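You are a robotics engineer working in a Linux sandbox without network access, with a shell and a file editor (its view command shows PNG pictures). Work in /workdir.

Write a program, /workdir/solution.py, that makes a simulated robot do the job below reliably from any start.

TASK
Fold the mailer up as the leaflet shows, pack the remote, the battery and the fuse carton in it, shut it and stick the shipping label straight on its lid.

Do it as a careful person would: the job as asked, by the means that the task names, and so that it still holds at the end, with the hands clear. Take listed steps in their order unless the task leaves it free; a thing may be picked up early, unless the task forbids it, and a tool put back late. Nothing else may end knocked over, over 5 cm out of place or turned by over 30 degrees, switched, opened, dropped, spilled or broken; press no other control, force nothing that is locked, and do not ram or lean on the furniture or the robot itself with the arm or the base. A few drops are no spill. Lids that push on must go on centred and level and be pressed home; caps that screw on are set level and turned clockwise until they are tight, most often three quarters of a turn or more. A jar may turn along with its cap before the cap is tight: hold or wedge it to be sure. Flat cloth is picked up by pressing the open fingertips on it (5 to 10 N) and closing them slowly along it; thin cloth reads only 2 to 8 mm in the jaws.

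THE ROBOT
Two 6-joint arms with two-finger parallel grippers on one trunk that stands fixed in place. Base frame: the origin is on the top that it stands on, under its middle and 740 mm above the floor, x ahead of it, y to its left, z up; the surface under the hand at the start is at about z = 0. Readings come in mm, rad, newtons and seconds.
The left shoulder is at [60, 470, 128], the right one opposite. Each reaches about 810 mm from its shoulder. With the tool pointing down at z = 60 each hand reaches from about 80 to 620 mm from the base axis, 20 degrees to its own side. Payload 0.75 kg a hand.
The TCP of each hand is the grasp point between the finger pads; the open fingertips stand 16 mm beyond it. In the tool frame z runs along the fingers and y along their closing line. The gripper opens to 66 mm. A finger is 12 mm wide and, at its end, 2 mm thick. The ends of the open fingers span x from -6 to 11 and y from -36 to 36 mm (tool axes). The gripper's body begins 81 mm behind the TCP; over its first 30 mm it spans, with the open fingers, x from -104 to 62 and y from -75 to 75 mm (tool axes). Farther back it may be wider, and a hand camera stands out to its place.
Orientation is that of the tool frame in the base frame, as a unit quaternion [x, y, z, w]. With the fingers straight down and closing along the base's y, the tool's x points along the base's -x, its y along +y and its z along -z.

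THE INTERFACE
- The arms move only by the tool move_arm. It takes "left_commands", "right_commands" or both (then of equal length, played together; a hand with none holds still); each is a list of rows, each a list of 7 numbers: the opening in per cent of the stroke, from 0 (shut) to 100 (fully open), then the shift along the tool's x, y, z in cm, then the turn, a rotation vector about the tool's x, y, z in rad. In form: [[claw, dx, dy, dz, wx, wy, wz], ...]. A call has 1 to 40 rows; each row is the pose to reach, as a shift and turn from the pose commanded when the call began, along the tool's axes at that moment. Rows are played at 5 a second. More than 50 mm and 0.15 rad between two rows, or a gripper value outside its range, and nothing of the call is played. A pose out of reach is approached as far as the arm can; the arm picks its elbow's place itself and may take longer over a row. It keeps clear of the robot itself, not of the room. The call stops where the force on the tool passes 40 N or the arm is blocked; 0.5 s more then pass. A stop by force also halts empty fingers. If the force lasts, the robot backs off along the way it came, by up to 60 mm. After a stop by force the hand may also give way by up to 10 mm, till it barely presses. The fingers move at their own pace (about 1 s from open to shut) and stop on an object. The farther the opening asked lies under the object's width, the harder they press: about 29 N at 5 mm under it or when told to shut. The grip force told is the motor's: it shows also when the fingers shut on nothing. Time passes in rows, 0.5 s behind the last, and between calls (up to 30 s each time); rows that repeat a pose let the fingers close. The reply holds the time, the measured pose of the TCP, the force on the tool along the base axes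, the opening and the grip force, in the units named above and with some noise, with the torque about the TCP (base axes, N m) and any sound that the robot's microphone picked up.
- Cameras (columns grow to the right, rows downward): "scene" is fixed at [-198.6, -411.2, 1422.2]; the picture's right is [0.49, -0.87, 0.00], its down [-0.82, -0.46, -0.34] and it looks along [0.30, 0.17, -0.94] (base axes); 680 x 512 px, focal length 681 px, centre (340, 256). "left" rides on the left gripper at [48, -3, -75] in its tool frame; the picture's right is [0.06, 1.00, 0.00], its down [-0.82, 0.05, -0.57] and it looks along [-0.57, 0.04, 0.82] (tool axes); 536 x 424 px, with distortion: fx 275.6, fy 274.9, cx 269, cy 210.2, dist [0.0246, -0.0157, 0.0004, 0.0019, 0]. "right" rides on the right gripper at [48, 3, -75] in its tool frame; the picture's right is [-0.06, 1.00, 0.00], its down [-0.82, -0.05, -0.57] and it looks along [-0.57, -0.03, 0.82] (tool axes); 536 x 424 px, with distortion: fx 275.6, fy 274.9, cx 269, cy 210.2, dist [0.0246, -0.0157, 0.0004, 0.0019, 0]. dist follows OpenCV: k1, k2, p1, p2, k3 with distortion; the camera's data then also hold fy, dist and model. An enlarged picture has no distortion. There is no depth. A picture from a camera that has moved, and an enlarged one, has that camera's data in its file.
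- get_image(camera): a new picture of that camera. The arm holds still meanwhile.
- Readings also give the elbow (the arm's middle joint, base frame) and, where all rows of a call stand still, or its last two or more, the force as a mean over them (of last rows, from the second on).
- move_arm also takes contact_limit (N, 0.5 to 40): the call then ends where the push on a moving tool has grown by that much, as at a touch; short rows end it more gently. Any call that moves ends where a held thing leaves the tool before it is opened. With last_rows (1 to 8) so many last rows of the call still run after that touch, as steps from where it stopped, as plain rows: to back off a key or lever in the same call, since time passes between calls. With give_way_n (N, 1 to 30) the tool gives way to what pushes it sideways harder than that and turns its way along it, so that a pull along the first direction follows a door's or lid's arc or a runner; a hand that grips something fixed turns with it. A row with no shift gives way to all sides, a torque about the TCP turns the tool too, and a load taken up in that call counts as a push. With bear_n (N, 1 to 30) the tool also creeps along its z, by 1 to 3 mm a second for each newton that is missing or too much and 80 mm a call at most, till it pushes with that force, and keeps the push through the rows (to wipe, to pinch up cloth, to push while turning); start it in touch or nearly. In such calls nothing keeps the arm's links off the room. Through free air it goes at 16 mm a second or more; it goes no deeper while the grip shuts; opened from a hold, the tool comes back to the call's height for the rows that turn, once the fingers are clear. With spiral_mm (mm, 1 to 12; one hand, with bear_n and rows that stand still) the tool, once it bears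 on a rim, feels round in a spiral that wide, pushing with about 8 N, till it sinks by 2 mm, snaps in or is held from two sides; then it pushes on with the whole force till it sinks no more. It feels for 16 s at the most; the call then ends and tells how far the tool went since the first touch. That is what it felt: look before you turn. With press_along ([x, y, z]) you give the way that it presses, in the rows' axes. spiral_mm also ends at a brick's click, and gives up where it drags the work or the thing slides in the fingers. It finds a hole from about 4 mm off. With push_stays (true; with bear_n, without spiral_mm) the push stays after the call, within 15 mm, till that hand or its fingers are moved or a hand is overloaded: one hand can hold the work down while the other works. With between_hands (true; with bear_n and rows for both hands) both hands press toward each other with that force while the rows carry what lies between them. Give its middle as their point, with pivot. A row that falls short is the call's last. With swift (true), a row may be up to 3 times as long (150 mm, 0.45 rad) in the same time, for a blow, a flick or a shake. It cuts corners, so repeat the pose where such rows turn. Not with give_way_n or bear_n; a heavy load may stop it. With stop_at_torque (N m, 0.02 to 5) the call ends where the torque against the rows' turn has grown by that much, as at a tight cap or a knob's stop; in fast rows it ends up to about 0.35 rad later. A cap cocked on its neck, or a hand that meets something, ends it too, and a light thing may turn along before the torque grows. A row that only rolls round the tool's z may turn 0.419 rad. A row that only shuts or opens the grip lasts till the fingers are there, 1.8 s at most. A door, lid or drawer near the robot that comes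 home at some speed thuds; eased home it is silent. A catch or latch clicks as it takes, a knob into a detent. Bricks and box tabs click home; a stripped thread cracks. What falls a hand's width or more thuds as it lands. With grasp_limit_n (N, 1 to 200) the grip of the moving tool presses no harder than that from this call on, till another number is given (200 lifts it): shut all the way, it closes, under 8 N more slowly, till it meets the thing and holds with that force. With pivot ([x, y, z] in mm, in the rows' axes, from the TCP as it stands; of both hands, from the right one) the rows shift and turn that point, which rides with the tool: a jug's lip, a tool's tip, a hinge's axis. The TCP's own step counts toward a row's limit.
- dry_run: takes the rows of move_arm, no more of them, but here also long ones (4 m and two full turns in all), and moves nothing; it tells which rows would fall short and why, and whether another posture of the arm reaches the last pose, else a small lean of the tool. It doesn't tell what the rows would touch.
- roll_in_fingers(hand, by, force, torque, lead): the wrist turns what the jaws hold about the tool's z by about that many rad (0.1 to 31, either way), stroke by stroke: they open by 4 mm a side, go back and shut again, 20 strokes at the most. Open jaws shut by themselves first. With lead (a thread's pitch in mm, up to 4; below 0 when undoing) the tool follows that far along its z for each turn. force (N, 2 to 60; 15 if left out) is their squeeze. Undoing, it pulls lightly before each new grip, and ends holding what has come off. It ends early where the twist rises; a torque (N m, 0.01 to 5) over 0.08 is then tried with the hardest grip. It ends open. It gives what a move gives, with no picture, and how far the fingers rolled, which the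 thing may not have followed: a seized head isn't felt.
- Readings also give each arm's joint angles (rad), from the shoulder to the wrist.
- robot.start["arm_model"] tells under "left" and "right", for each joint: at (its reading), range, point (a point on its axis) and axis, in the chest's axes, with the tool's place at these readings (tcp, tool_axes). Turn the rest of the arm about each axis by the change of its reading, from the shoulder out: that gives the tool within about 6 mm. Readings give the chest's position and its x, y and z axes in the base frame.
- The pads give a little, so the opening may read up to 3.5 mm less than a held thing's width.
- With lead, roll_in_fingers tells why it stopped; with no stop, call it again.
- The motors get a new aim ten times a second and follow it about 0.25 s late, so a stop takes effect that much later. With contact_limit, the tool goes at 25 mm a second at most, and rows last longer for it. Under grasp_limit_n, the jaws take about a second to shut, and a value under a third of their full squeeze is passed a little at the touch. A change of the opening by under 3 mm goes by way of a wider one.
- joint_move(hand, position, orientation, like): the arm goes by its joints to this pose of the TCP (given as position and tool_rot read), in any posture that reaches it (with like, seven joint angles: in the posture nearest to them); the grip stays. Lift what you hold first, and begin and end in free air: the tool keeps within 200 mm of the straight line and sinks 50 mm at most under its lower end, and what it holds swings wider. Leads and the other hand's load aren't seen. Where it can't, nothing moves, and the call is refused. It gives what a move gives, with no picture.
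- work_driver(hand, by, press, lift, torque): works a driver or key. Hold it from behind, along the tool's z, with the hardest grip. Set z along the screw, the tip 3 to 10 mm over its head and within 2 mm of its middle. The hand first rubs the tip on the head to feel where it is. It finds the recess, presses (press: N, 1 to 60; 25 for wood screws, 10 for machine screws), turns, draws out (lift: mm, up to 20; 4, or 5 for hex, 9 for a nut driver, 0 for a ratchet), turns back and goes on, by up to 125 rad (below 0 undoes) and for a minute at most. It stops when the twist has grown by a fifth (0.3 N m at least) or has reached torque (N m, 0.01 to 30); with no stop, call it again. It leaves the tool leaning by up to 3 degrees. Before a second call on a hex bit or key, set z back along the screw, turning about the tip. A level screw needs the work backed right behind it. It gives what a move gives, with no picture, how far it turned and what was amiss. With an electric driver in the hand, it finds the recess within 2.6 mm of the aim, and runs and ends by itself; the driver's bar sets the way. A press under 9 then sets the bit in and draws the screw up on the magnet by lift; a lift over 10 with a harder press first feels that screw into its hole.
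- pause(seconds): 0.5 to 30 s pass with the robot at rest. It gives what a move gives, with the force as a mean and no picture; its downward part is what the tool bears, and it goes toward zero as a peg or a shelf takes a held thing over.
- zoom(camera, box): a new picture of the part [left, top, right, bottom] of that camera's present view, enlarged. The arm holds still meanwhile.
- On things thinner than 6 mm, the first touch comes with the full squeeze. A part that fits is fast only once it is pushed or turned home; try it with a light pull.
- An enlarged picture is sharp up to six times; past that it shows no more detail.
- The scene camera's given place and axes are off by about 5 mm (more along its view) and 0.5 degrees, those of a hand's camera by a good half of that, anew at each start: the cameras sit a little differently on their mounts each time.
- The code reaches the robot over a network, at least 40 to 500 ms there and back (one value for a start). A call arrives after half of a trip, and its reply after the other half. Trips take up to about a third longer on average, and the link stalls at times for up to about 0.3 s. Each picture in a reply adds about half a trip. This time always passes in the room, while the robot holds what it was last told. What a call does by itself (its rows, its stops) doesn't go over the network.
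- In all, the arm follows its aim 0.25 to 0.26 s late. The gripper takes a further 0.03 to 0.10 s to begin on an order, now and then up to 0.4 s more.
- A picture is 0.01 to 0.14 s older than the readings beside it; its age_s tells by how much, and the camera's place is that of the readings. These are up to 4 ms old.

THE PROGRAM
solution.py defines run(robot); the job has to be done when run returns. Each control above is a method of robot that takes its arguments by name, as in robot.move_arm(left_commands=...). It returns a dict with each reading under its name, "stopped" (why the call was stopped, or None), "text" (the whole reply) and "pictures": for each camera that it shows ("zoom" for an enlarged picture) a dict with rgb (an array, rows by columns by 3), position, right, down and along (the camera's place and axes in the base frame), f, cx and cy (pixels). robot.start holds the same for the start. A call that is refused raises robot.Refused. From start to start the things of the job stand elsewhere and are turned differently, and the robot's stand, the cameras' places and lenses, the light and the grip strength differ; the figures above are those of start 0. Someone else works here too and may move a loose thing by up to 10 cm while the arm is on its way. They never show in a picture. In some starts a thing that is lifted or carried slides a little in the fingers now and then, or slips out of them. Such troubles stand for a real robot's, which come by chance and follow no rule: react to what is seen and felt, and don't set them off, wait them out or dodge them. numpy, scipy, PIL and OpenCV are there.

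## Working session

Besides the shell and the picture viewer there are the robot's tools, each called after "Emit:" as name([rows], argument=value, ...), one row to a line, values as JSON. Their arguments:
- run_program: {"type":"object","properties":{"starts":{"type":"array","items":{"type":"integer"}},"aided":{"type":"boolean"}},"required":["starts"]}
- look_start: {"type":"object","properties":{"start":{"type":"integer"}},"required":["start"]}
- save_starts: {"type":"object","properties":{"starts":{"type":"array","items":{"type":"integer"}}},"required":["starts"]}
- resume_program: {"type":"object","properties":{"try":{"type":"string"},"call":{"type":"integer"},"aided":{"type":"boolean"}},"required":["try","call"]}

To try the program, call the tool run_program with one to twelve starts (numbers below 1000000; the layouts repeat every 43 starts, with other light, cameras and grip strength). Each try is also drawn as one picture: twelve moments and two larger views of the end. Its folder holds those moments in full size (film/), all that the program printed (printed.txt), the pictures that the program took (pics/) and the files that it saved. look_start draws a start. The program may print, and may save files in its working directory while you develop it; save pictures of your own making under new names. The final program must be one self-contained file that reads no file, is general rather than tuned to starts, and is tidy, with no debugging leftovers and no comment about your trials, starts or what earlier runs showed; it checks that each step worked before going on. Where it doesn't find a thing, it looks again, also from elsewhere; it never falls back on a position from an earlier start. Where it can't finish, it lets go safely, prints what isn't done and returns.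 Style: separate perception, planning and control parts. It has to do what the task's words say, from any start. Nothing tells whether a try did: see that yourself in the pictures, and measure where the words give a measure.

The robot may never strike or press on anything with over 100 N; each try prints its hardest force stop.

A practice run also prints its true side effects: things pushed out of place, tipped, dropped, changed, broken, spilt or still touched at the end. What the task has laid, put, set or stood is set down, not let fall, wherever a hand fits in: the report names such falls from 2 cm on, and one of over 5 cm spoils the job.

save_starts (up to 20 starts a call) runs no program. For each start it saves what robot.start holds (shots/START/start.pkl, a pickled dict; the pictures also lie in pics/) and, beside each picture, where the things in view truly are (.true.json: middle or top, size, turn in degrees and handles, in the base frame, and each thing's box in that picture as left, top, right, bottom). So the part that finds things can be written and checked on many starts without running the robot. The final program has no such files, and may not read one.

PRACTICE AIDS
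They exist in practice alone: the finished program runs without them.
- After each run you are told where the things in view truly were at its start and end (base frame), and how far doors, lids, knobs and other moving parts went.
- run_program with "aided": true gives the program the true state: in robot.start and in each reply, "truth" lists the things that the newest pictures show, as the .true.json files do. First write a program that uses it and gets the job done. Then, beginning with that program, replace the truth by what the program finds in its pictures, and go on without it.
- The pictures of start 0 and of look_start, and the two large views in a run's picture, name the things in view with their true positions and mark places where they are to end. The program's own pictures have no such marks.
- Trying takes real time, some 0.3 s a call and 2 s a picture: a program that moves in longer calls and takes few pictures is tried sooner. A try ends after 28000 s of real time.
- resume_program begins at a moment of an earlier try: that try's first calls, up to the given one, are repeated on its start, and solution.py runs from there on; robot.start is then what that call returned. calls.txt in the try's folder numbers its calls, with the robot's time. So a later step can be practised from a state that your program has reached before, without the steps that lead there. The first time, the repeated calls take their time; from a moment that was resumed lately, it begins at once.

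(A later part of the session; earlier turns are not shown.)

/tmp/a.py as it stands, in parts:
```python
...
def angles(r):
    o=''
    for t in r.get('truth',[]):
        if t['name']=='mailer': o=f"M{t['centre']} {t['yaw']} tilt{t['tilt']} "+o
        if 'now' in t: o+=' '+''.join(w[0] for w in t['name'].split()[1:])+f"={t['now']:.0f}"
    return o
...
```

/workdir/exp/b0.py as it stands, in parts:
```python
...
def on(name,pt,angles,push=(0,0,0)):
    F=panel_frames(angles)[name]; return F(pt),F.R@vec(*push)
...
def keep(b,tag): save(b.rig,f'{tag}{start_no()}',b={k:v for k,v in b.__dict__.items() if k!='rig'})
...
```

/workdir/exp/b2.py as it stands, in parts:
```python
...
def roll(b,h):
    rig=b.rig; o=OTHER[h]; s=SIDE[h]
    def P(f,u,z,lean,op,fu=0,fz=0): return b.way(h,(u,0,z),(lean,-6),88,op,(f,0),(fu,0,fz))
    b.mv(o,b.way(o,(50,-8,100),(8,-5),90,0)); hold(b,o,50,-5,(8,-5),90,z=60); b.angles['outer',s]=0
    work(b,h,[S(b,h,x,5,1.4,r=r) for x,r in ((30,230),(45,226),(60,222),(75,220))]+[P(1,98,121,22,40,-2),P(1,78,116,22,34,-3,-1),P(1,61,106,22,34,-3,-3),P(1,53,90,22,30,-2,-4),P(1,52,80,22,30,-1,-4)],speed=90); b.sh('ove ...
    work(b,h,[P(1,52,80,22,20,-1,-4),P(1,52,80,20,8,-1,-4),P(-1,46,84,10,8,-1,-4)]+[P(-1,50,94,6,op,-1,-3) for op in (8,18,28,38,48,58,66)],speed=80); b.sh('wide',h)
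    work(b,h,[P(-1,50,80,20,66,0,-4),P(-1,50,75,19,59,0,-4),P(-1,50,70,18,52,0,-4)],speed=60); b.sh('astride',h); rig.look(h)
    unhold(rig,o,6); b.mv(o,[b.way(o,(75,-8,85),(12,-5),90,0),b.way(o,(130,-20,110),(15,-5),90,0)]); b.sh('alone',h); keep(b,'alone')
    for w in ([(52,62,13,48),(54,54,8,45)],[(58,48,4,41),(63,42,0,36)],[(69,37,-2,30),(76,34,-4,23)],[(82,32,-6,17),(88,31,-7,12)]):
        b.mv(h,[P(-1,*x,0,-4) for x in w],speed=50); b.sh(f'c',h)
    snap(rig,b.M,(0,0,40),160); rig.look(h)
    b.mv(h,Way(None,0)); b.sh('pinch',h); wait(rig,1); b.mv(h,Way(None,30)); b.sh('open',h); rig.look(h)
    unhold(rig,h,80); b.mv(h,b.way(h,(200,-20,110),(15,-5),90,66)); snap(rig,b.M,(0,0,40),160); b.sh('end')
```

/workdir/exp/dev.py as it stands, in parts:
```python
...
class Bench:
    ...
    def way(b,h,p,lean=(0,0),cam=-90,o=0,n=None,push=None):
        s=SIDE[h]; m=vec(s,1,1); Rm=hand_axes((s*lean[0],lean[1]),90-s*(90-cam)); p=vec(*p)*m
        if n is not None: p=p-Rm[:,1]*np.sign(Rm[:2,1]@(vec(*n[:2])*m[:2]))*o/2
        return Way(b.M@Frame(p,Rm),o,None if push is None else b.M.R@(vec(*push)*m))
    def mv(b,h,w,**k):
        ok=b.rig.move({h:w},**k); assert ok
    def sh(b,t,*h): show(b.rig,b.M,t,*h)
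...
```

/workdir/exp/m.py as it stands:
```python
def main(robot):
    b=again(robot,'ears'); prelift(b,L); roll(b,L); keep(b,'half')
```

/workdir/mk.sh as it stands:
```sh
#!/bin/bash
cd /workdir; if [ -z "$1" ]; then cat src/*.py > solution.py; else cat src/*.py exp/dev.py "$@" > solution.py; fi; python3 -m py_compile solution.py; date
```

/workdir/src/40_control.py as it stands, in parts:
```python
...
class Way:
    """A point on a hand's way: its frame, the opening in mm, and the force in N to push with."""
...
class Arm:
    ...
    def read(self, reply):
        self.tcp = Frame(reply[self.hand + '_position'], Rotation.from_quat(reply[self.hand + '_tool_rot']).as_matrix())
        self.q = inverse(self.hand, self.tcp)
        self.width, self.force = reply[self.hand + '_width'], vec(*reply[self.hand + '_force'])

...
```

View /tmp/a.png

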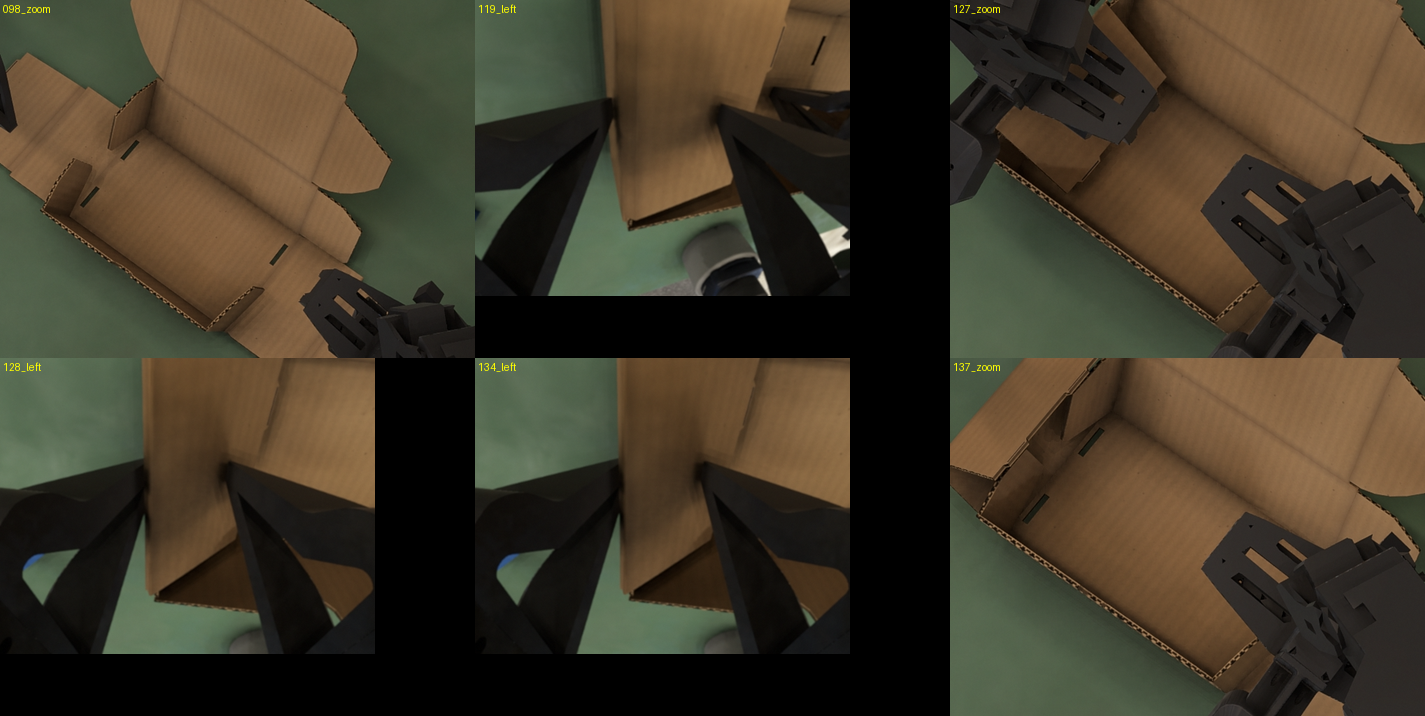

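```bash
cd /workdir
python3 - <<'EOF'
s=open('/workdir/exp/b2.py').read()
s=s.replace("b.way(h,(u,0,z),(lean,-6),88","b.way(h,(u,-2,z),(lean,-9),88")
s=s.replace("[P(-1,50,80,20,66,0,-4),P(-1,50,75,19,59,0,-4),P(-1,50,70,18,52,0,-4)]","[P(-1,52,80,20,66,0,-4),P(-1,54,78,19,56,0,-4)]")
s=s.replace("b.sh('alone',h); keep(b,'alone')","""b.sh('alone',h)
    N=lambda a,r=58:b.way(o,on('front',(65,-59-r,0),{'front':a})[0],(15,0),10,50,(0,-1))
    b.mv(o,[N(75,100),N(68),N(92)],speed=100); b.sh('front',o); b.mv(o,[N(78),N(80,100)],speed=100); b.sh('front',o)
    B=lambda a,r=156,u=100:b.way(o,on(('wing',1),(u,59+r,0),{'back':a})[0],(22,10),-20,66,(.34,.94))
    b.mv(o,[B(100,200,150),B(62,200,125),B(60)]); b.angles['back']=90; b.mv(o,[B(75),B(92)],speed=60); b.sh('back',o); keep(b,'alone')""")
s=s.replace("([(52,62,13,48),","([(50,70,18,52),(52,62,13,48),").replace("b.mv(h,Way(None,30))","b.mv(h,Way(None,45))")
open('/workdir/exp/b2.py','w').write(s)
EOF
./mk.sh exp/b[012].py exp/m.py && python3 tools/dry.py 65 | grep -v ear
```

```text
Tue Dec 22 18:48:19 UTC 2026
#75 prelift: b.mv(o,G(90,0,25)); b.mv(o,G(90,0,0)); b.mv(o,G(90 ->  r:front -3
#83 prelift: rig.move({o:G(90,0,0),h:[S(b,h,40,0),S(b,h,20,0,r= ->  r:front -3
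#88 work: ok=b.rig.move({h:ways,o:[Way(None,None,down-(0 if  ->  HANDS 10
#93 roll: b.mv(o,[N(75,100),N(68),N(92)],speed=100); b.sh('f ->  r:front -1
#94 roll: b.mv(o,[N(75,100),N(68),N(92)],speed=100); b.sh('f ->  r:front 1
#96 roll: b.mv(o,[B(100,200,150),B(62,200,125),B(60)]); b.an ->  r:lid -4 r:tuck -9 r:('wing', 1) -3
real 2 s
sim time 71
```

```bash
cd /workdir && ls && wc -l src/*.py exp/*.py tools/* && cat mk.sh
```

```text
__pycache__
exp
mk.sh
pics
runs
shots
solution.py
src
start0
state
tools
  171 src/10_geometry.py
  223 src/20_perception.py
   54 src/30_planning.py
  140 src/40_control.py
   62 exp/b0.py
   45 exp/b1.py
   28 exp/b2.py
  140 exp/dev.py
   24 exp/e1.py
   29 exp/e10.py
   80 exp/e11.py
   23 exp/e2.py
   21 exp/e3.py
   20 exp/e4.py
   44 exp/e5.py
   30 exp/e6.py
   18 exp/e7.py
   44 exp/e8.py
   12 exp/e9.py
   16 exp/kin.py
   60 exp/lib0.py
    2 exp/m.py
   36 exp/vis0.py
   53 tools/dry.py
   27 tools/fitk.py
   26 tools/fitp.py
    2 tools/last.sh
   15 tools/mont.py
 1445 total
#!/bin/bash
cd /workdir; if [ -z "$1" ]; then cat src/*.py > solution.py; else cat src/*.py exp/dev.py "$@" > solution.py; fi; python3 -m py_compile solution.py; date
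```

```bash
cd /workdir && cat src/00*.py src/10_geometry.py src/30_planning.py src/40_control.py
```

```text
"""Folds a roll-end mailer, packs it, shuts it and labels it, with two arms."""
import cv2
import numpy as np
from scipy.ndimage import map_coordinates
from scipy.optimize import least_squares
from scipy.spatial import ConvexHull
from scipy.spatial.transform import Rotation

# ======================================================================
# Geometry: rotations, the arms and the die line of the mailer
# ======================================================================
HANDS = ('left', 'right')
OTHER = {'left': 'right', 'right': 'left'}
DEG = np.pi / 180


def vec(*values):
    return np.array(values, float)


UP = vec(0, 0, 1)


def unit(v):
    v = np.asarray(v, float)
    return v / np.linalg.norm(v)


def wrap(angle):
    return (angle + np.pi) % (2 * np.pi) - np.pi


def rot(v):
    return cv2.Rodrigues(np.array(v, float))[0]


def rot_vector(R):
    return Rotation.from_matrix(R).as_rotvec()


def rot_x(a):
    c, s = np.cos(a), np.sin(a)
    return np.array([[1, 0, 0], [0, c, -s], [0, s, c]])


def rot_y(a):
    c, s = np.cos(a), np.sin(a)
    return np.array([[c, 0, s], [0, 1, 0], [-s, 0, c]])


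def rot_z(a):
    c, s = np.cos(a), np.sin(a)
    return np.array([[c, -s, 0], [s, c, 0], [0, 0, 1]])


class Frame:
    """A place (mm) and three axes."""

    def __init__(self, p=(0, 0, 0), R=np.eye(3)):
        self.p, self.R = np.array(p, float), R

    def __matmul__(self, other):
        return Frame(self.p + self.R @ other.p, self.R @ other.R)

    def __call__(self, points):
        return np.asarray(points, float) @ self.R.T + self.p

    def local(self, points):
        return (np.asarray(points, float) - self.p) @ self.R

    def inverse(self):
        return Frame(-self.p @ self.R, self.R.T)

    def shifted(self, by):
        return Frame(self.p + by, self.R)

    def toward(self, other, share):
        turn = rot_vector(self.R.T @ other.R)
        return Frame(self.p + (other.p - self.p) * share, self.R @ rot(turn * share))

    @property
    def yaw(self):
        return np.arctan2(self.R[1, 0], self.R[0, 0])


def on_table(x, y, yaw, z=0):
    return Frame((x, y, z), rot_z(yaw))


# ---- The arms. A hand's frame has the tool's axes and lies between the ends of the fingers.
SHOULDER = {'left': vec(60, 470, 128), 'right': vec(60, -470, 128)}
JOINT_SIGNS = {'left': vec(-1, 1, 1, -1, 1, -1), 'right': np.ones(6)}
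UPPER_ARM, CRANK, FOREARM, WRIST_TO_TCP = 305.9, 0.1959, 300.0, 199.7
TIP = vec(3, 0, 16)
STROKE = 66.0


def forward(hand, q):
    """The TCP's frame for six joint angles."""
    waist = rot_z(q[0])
    forearm = waist @ rot_y(q[1] + q[2])
    wrist = SHOULDER[hand] + waist @ rot_y(q[1] + CRANK)[:, 2] * UPPER_ARM + forearm[:, 2] * FOREARM
    R = forearm @ rot_z(q[3]) @ rot_y(q[4]) @ rot_z(q[5])
    return Frame(wrist + R[:, 2] * WRIST_TO_TCP, R)


def inverse(hand, tcp):
    """The joint angles, elbow up, for a frame of the TCP."""
    wrist = tcp.p - tcp.R[:, 2] * WRIST_TO_TCP - SHOULDER[hand]
    waist, out = np.arctan2(wrist[1], wrist[0]), np.hypot(wrist[0], wrist[1])
    bend = np.arccos(np.clip((wrist @ wrist - UPPER_ARM ** 2 - FOREARM ** 2) / (2 * UPPER_ARM * FOREARM), -1, 1))
    lean = np.arctan2(out, wrist[2]) - np.arctan2(FOREARM * np.sin(bend), UPPER_ARM + FOREARM * np.cos(bend))
    M = (rot_z(waist) @ rot_y(lean + bend)).T @ tcp.R
    return vec(waist, lean - CRANK, bend + CRANK, np.arctan2(M[1, 2], M[0, 2]),
               np.arccos(np.clip(M[2, 2], -1, 1)), np.arctan2(M[2, 1], -M[2, 0]))


# ---- The mailer. Its frame lies on the table under the floor's middle: u to its right, v toward the lid.
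CARD = 3.0


def both_halves(half):
    return half + [(-u, v) for u, v in reversed(half) if u]


def die_line():
    """Each panel as (parent, point on its crease, the crease's axis, outline), all as it lies flat."""
    notch = [(0, -119), (5.5, -120.5), (9.5, -124.5), (11, -130)]
    panels = {
        'floor': (None, (0, 0), (1, 0), both_halves([(98.3, -59), (98.3, 59)])),
        'front': ('floor', (0, -59), (-1, 0), both_halves(notch + [(95, -130), (95, -59)])),
        'back': ('floor', (0, 59), (1, 0), both_halves([(95, 59), (95, 130)])),
        'lid': ('back', (0, 130), (1, 0), both_halves([(87.2, 130), (87.2, 244.5)])),
        'tuck': ('lid', (0, 244.5), (1, 0),
                 both_halves([(82.2, 244.5), (82.3, 286), (81, 294.8), (76.2, 302.4), (69, 307.5), (60, 309.3)])),
    }
    ear = [(95, 62.6), (145.8, 62.6), (149.6, 66.5), (149.6, 112), (124.8, 125.7), (95, 127.6)]
    wing = [(87.2, 133), (97, 134.3), (107, 138.2), (117.3, 144.7), (128.4, 154.7), (138.7, 166.8),
            (148.7, 181.4), (148.7, 216), (87.2, 238.2)]
    for s in (1, -1):
        for name, parent, u, outline in (
                ('outer', 'floor', 98.3, [(98.3, -60.3), (169.4, -60.3), (169.4, 60.3), (98.3, 60.3)]),
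                ('rim', ('outer', s), 169.4, [(169.4, -55.9), (176.2, -55.9), (176.2, 55.9), (169.4, 55.9)]),
                ('inner', ('rim', s), 176.2, [(176.2, -55.9), (244.8, -53), (244.8, 53), (176.2, 55.9)]),
                ('back ear', 'back', 95, ear),
                ('front ear', 'front', 95, [(a, -b) for a, b in reversed(ear)]),
                ('wing', 'lid', 87.2, wing)):
            panels[name, s] = (parent, (s * u, 0), (0, -s), [(s * a, b) for a, b in outline[::s]])
    return panels


PANELS = die_line()
BLANK = np.array(both_halves([
    (0, -119), (5.5, -120.5), (9.5, -124.5), (11, -130), (95, -130), (95, -127.6), (124.8, -125.7), (149.6, -112),
    (149.6, -66.5), (145.8, -62.6), (145.8, -60.3), (169.4, -60.3), (170, -55.9), (244.8, -53), (244.8, -42.8),
    (247.9, -40.4), (247.9, -21.8), (244.8, -19.3), (244.8, 19.3), (247.9, 21.8), (247.9, 40.4), (244.8, 42.8),
    (244.8, 53), (170, 55.9), (169.4, 60.3), (145.8, 60.3), (145.8, 62.6), (149.6, 66.5), (149.6, 112),
    (124.8, 125.7), (95, 127.6), (97, 134.3), (107, 138.2), (117.3, 144.7), (128.4, 154.7), (138.7, 166.8),
    (148.7, 181.4), (148.7, 216), (87.2, 238.2), (87.2, 244.5), (82.2, 244.5), (82.3, 286), (81, 294.8),
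    (76.2, 302.4), (69, 307.5), (60, 309.3)]))


def panel_frames(angles):
    """What carries each panel from where it lies flat to where the creases' angles (degrees) put it."""
    frames = {None: Frame()}
    for name, (parent, point, axis, _) in PANELS.items():
        R, p = rot(vec(*axis, 0) * angles.get(name, 0) * DEG), vec(*point, CARD / 2)
        frames[name] = frames[parent] @ Frame(p - R @ p, R)
    return frames


# ======================================================================
# Planning
# ======================================================================
JOINT_LOW, JOINT_HIGH = vec(-3.0, -1.75, 0.3, -3.0, 0.25, -3.0), vec(3.0, 1.17, 3.0, 3.0, 2.15, 3.0)
DOWN = np.diag([1., -1, -1])


def hand_axes(lean, camera):
    """The axes of a hand that leans toward (x, y) by so many degrees, with its camera on the side of this bearing."""
    return rot(vec(-lean[1], lean[0], 0) * DEG) @ rot_z(camera * DEG) @ DOWN


class Solid:
    """A convex body, as its faces and as points along its edges."""

    def __init__(self, corners, step=14):
        hull = ConvexHull(corners)
        self.faces = np.unique(hull.equations.round(4), axis=0)
        edges = {tuple(sorted(pair)) for face in hull.simplices for pair in zip(face, np.roll(face, 1))}
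        self.points = np.unique(np.concatenate([
            np.linspace(a, b, int(np.linalg.norm(b - a) / step) + 2) for a, b in hull.points[list(edges), :]]).round(2), axis=0)

    def gap(self, points):
        return (points @ self.faces[:, :3].T + self.faces[:, 3]).max(1).min()


def corners(xs, ys, zs):
    return [(x, y, z) for x in xs for y in ys for z in zs]


FINGER = np.array(corners((-5, 5), (0, 1.5), [0]) + corners((-25, 20), (6, 27), [-55])
                  + corners((-31, 25), (8, 27), [-69]) + corners((-21, 15), (10, 27), [-90]))
FINGERS = {s: Solid(FINGER * (1, s, 1)) for s in (1, -1)}
GRIPPER = [Solid(corners((-21, 15), (-75, 75), (-114, -90))), Solid(corners((-33, 33), (-33, 33), (-235, -114))),
           Solid(corners((15, 59), (-23, 23), (-130, -85))), Solid(corners((-107, 0), (-21, 21), (-155, -115)))]


def hand_parts(frame, opening):
    return ([(frame, solid) for solid in GRIPPER]
            + [(frame @ Frame((0, s * opening / 2, 0)), solid) for s, solid in FINGERS.items()])


def gap_between(parts, others):
    """About how far two sets of placed solids are apart; below zero where they overlap."""
    gaps = []
    for some, rest in ((parts, others), (others, parts)):
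        points = np.concatenate([frame(solid.points) for frame, solid in some])
        gaps += [solid.gap(frame.local(points)) for frame, solid in rest]
    return min(gaps)


PANEL_SOLIDS = {name: Solid([(u, v, z) for u, v in panel[3] for z in (0, CARD)], 8) for name, panel in PANELS.items()}


# ======================================================================
# Control
# ======================================================================
class Way:
    """A point on a hand's way: its frame, the opening in mm, and the force in N to push with."""

    def __init__(self, frame=None, opening=None, push=None):
        self.frame, self.opening, self.push = frame, opening, push

    def after(self, last):
        return Way(self.frame or last.frame, last.opening if self.opening is None else self.opening,
                   np.zeros(3) if self.push is None else np.array(self.push, float))


class Arm:
    """Turns true hand frames into commands, allowing for the joints' errors, friction and give."""
    PLAY = vec(2.8, 16, 9.2, 3.3, 4, 3.3) / 1000
    STIFFNESS = vec(170, 270, 320, 65, 200, 50) * 1000

    def __init__(self, hand, reply):
        self.hand, self.model, self.mount = hand, ArmModel(hand), None
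        self.read(reply)
        self.sent = self.tcp
        self.aim = Way(self.frame, min(self.width, STROKE), np.zeros(3))
        self.wanted, self.lean, self.bias = self.q, np.zeros(6), np.zeros(6)

    def read(self, reply):
        self.tcp = Frame(reply[self.hand + '_position'], Rotation.from_quat(reply[self.hand + '_tool_rot']).as_matrix())
        self.q = inverse(self.hand, self.tcp)
        self.width, self.force = reply[self.hand + '_width'], vec(*reply[self.hand + '_force'])

    @property
    def frame(self):
        return self.model.frame(self.q)

    def command(self, way):
        q = self.model.angles(way.frame)
        give = np.zeros(6)
        if way.push.any():
            here = forward(self.hand, q)(TIP)
            levers = np.array([forward(self.hand, q + d)(TIP) - here for d in np.eye(6) * 1e-4]) / 1e-4
            give = levers @ way.push / self.STIFFNESS
        pressing_in_place = way.push.any() and np.allclose(q, self.wanted, atol=1e-6)
        self.lean = np.clip(self.lean + (q - self.wanted) / 0.0015, -1, 1) * (not pressing_in_place)
        self.wanted = q
        out = np.linalg.norm((way.frame((0, 0, -150)) - SHOULDER[self.hand])[:2])
        sag = vec(0, (400 - out) * 3e-5, 0, 0, 0, 0)
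        return forward(self.hand, q + self.lean * self.PLAY + give + sag - self.bias)

    def route(self, ways):
        """The ways in full, with one put in wherever the wrist has to roll the long way round."""
        route = [self.aim]
        for way in ways:
            last, way = route[-1], way.after(route[-1])
            a, b = self.model.angles(last.frame), self.model.angles(way.frame)
            if abs(a[3] + a[5] - b[3] - b[5]) > 2.4:
                route.append(Way(Frame((last.frame.p + way.frame.p) / 2, self.model.frame((a + b) / 2).R), way.opening, way.push))
            route.append(way)
        return route[1:]

    def rest(self):
        """The command that leaves the joints where they are, with no pull against their friction."""
        self.lean = np.zeros(6)
        return self.command(self.aim)

    def rows(self, commands):
        origin, self.sent = self.sent.inverse(), commands[-1][0]
        steps = [(origin @ frame, np.clip(opening / STROKE, 0, 1) * 100) for frame, opening in commands]
        return [[float(x) for x in (claw, *step.p / 10, *rot_vector(step.R))] for step, claw in steps]


def rows_between(pairs, shift, turn):
    gaps = [a.inverse() @ b for a, b in pairs]
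    size = max(max(np.linalg.norm(g.p) / shift, np.linalg.norm(rot_vector(g.R)) / turn) for g in gaps)
    return max(1, int(np.ceil(size - 0.02)))


class Rig:
    """Both arms and the cameras."""

    def __init__(self, robot):
        self.robot, self.reply, self.heard = robot, robot.start, []
        self.arms = {hand: Arm(hand, robot.start) for hand in HANDS}

    def __getitem__(self, hand):
        return self.arms[hand]

    def take(self, reply):
        self.reply = reply
        for arm in self.arms.values():
            arm.read(reply)

    def move(self, ways, speed=160, turn=0.55, learn=0.0):
        """Takes the hands through their ways together, at mm and rad a second. False if a force stopped them."""
        ways = {hand: self[hand].route(w if isinstance(w, list) else [w]) for hand, w in ways.items()}
        commands = {hand: [(self[hand].sent, self[hand].aim.opening)] for hand in HANDS}
        legs = max(map(len, ways.values()), default=1)
        for i in range(legs):
            last = {hand: self[hand].aim for hand in HANDS}
            goal = {hand: ways[hand][i] if i < len(ways.get(hand, ())) else last[hand] for hand in HANDS}
            ends = [(last[hand].frame, goal[hand].frame) for hand in HANDS]
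            count = rows_between(ends, speed / 5, turn / 5)
            eased = [count - 0.45, count - 0.13] if i == legs - 1 and rows_between(ends, 9, 0.04) > count else []
            for k in vec(*range(1, count), *eased, count) / count:
                pairs = []
                for hand, arm in self.arms.items():
                    a, b = last[hand], goal[hand]
                    arm.aim = Way(a.frame.toward(b.frame, k), b.opening, a.push + (b.push - a.push) * k)
                    pairs.append((commands[hand][-1][0], arm.command(arm.aim) if hand in ways else arm.rest()))
                parts = rows_between(pairs, 48, 0.145)
                for hand, (a, b) in zip(HANDS, pairs):
                    commands[hand] += [(a.toward(b, (j + 1) / parts), goal[hand].opening) for j in range(parts)]
        for first in range(1, len(commands['left']), 40):
            self.take(self.robot.move_arm(**{hand + '_commands': self[hand].rows(commands[hand][first:first + 40])
                                             for hand in HANDS}))
            if self.reply['stopped']:
                for arm in self.arms.values():
                    arm.sent, arm.wanted, arm.aim = arm.tcp, arm.q, Way(arm.frame, arm.aim.opening, np.zeros(3))
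                return False
        for hand in ways:
            if not self[hand].aim.push.any():
                self[hand].bias += learn * (self[hand].q - self[hand].wanted)
        return True

    def look(self, hand):
        """A view from a hand's camera, with the frame that it truly has."""
        arm = self[hand]
        view = View(self.robot.get_image(camera=hand)['pictures'][hand])
        view.q = inverse(hand, view.frame @ arm.told_mount.inverse() @ Frame(-TIP))
        view.frame = arm.model.frame(view.q) @ arm.model.camera_turn @ arm.mount
        return view

    def zoom(self, points):
        """An enlarged scene view that holds these points."""
        at = self.scene.project(points)
        height, width = self.scene.rgb.shape[:2]
        low, high = np.maximum(at.min(0), 0), np.minimum(at.max(0), (width, height))
        return View(self.robot.zoom(camera='scene', box=[int(x) for x in (*low, *high)])['pictures']['zoom'], self.scene.frame)

cat: 'src/00*.py': No such file or directory
```

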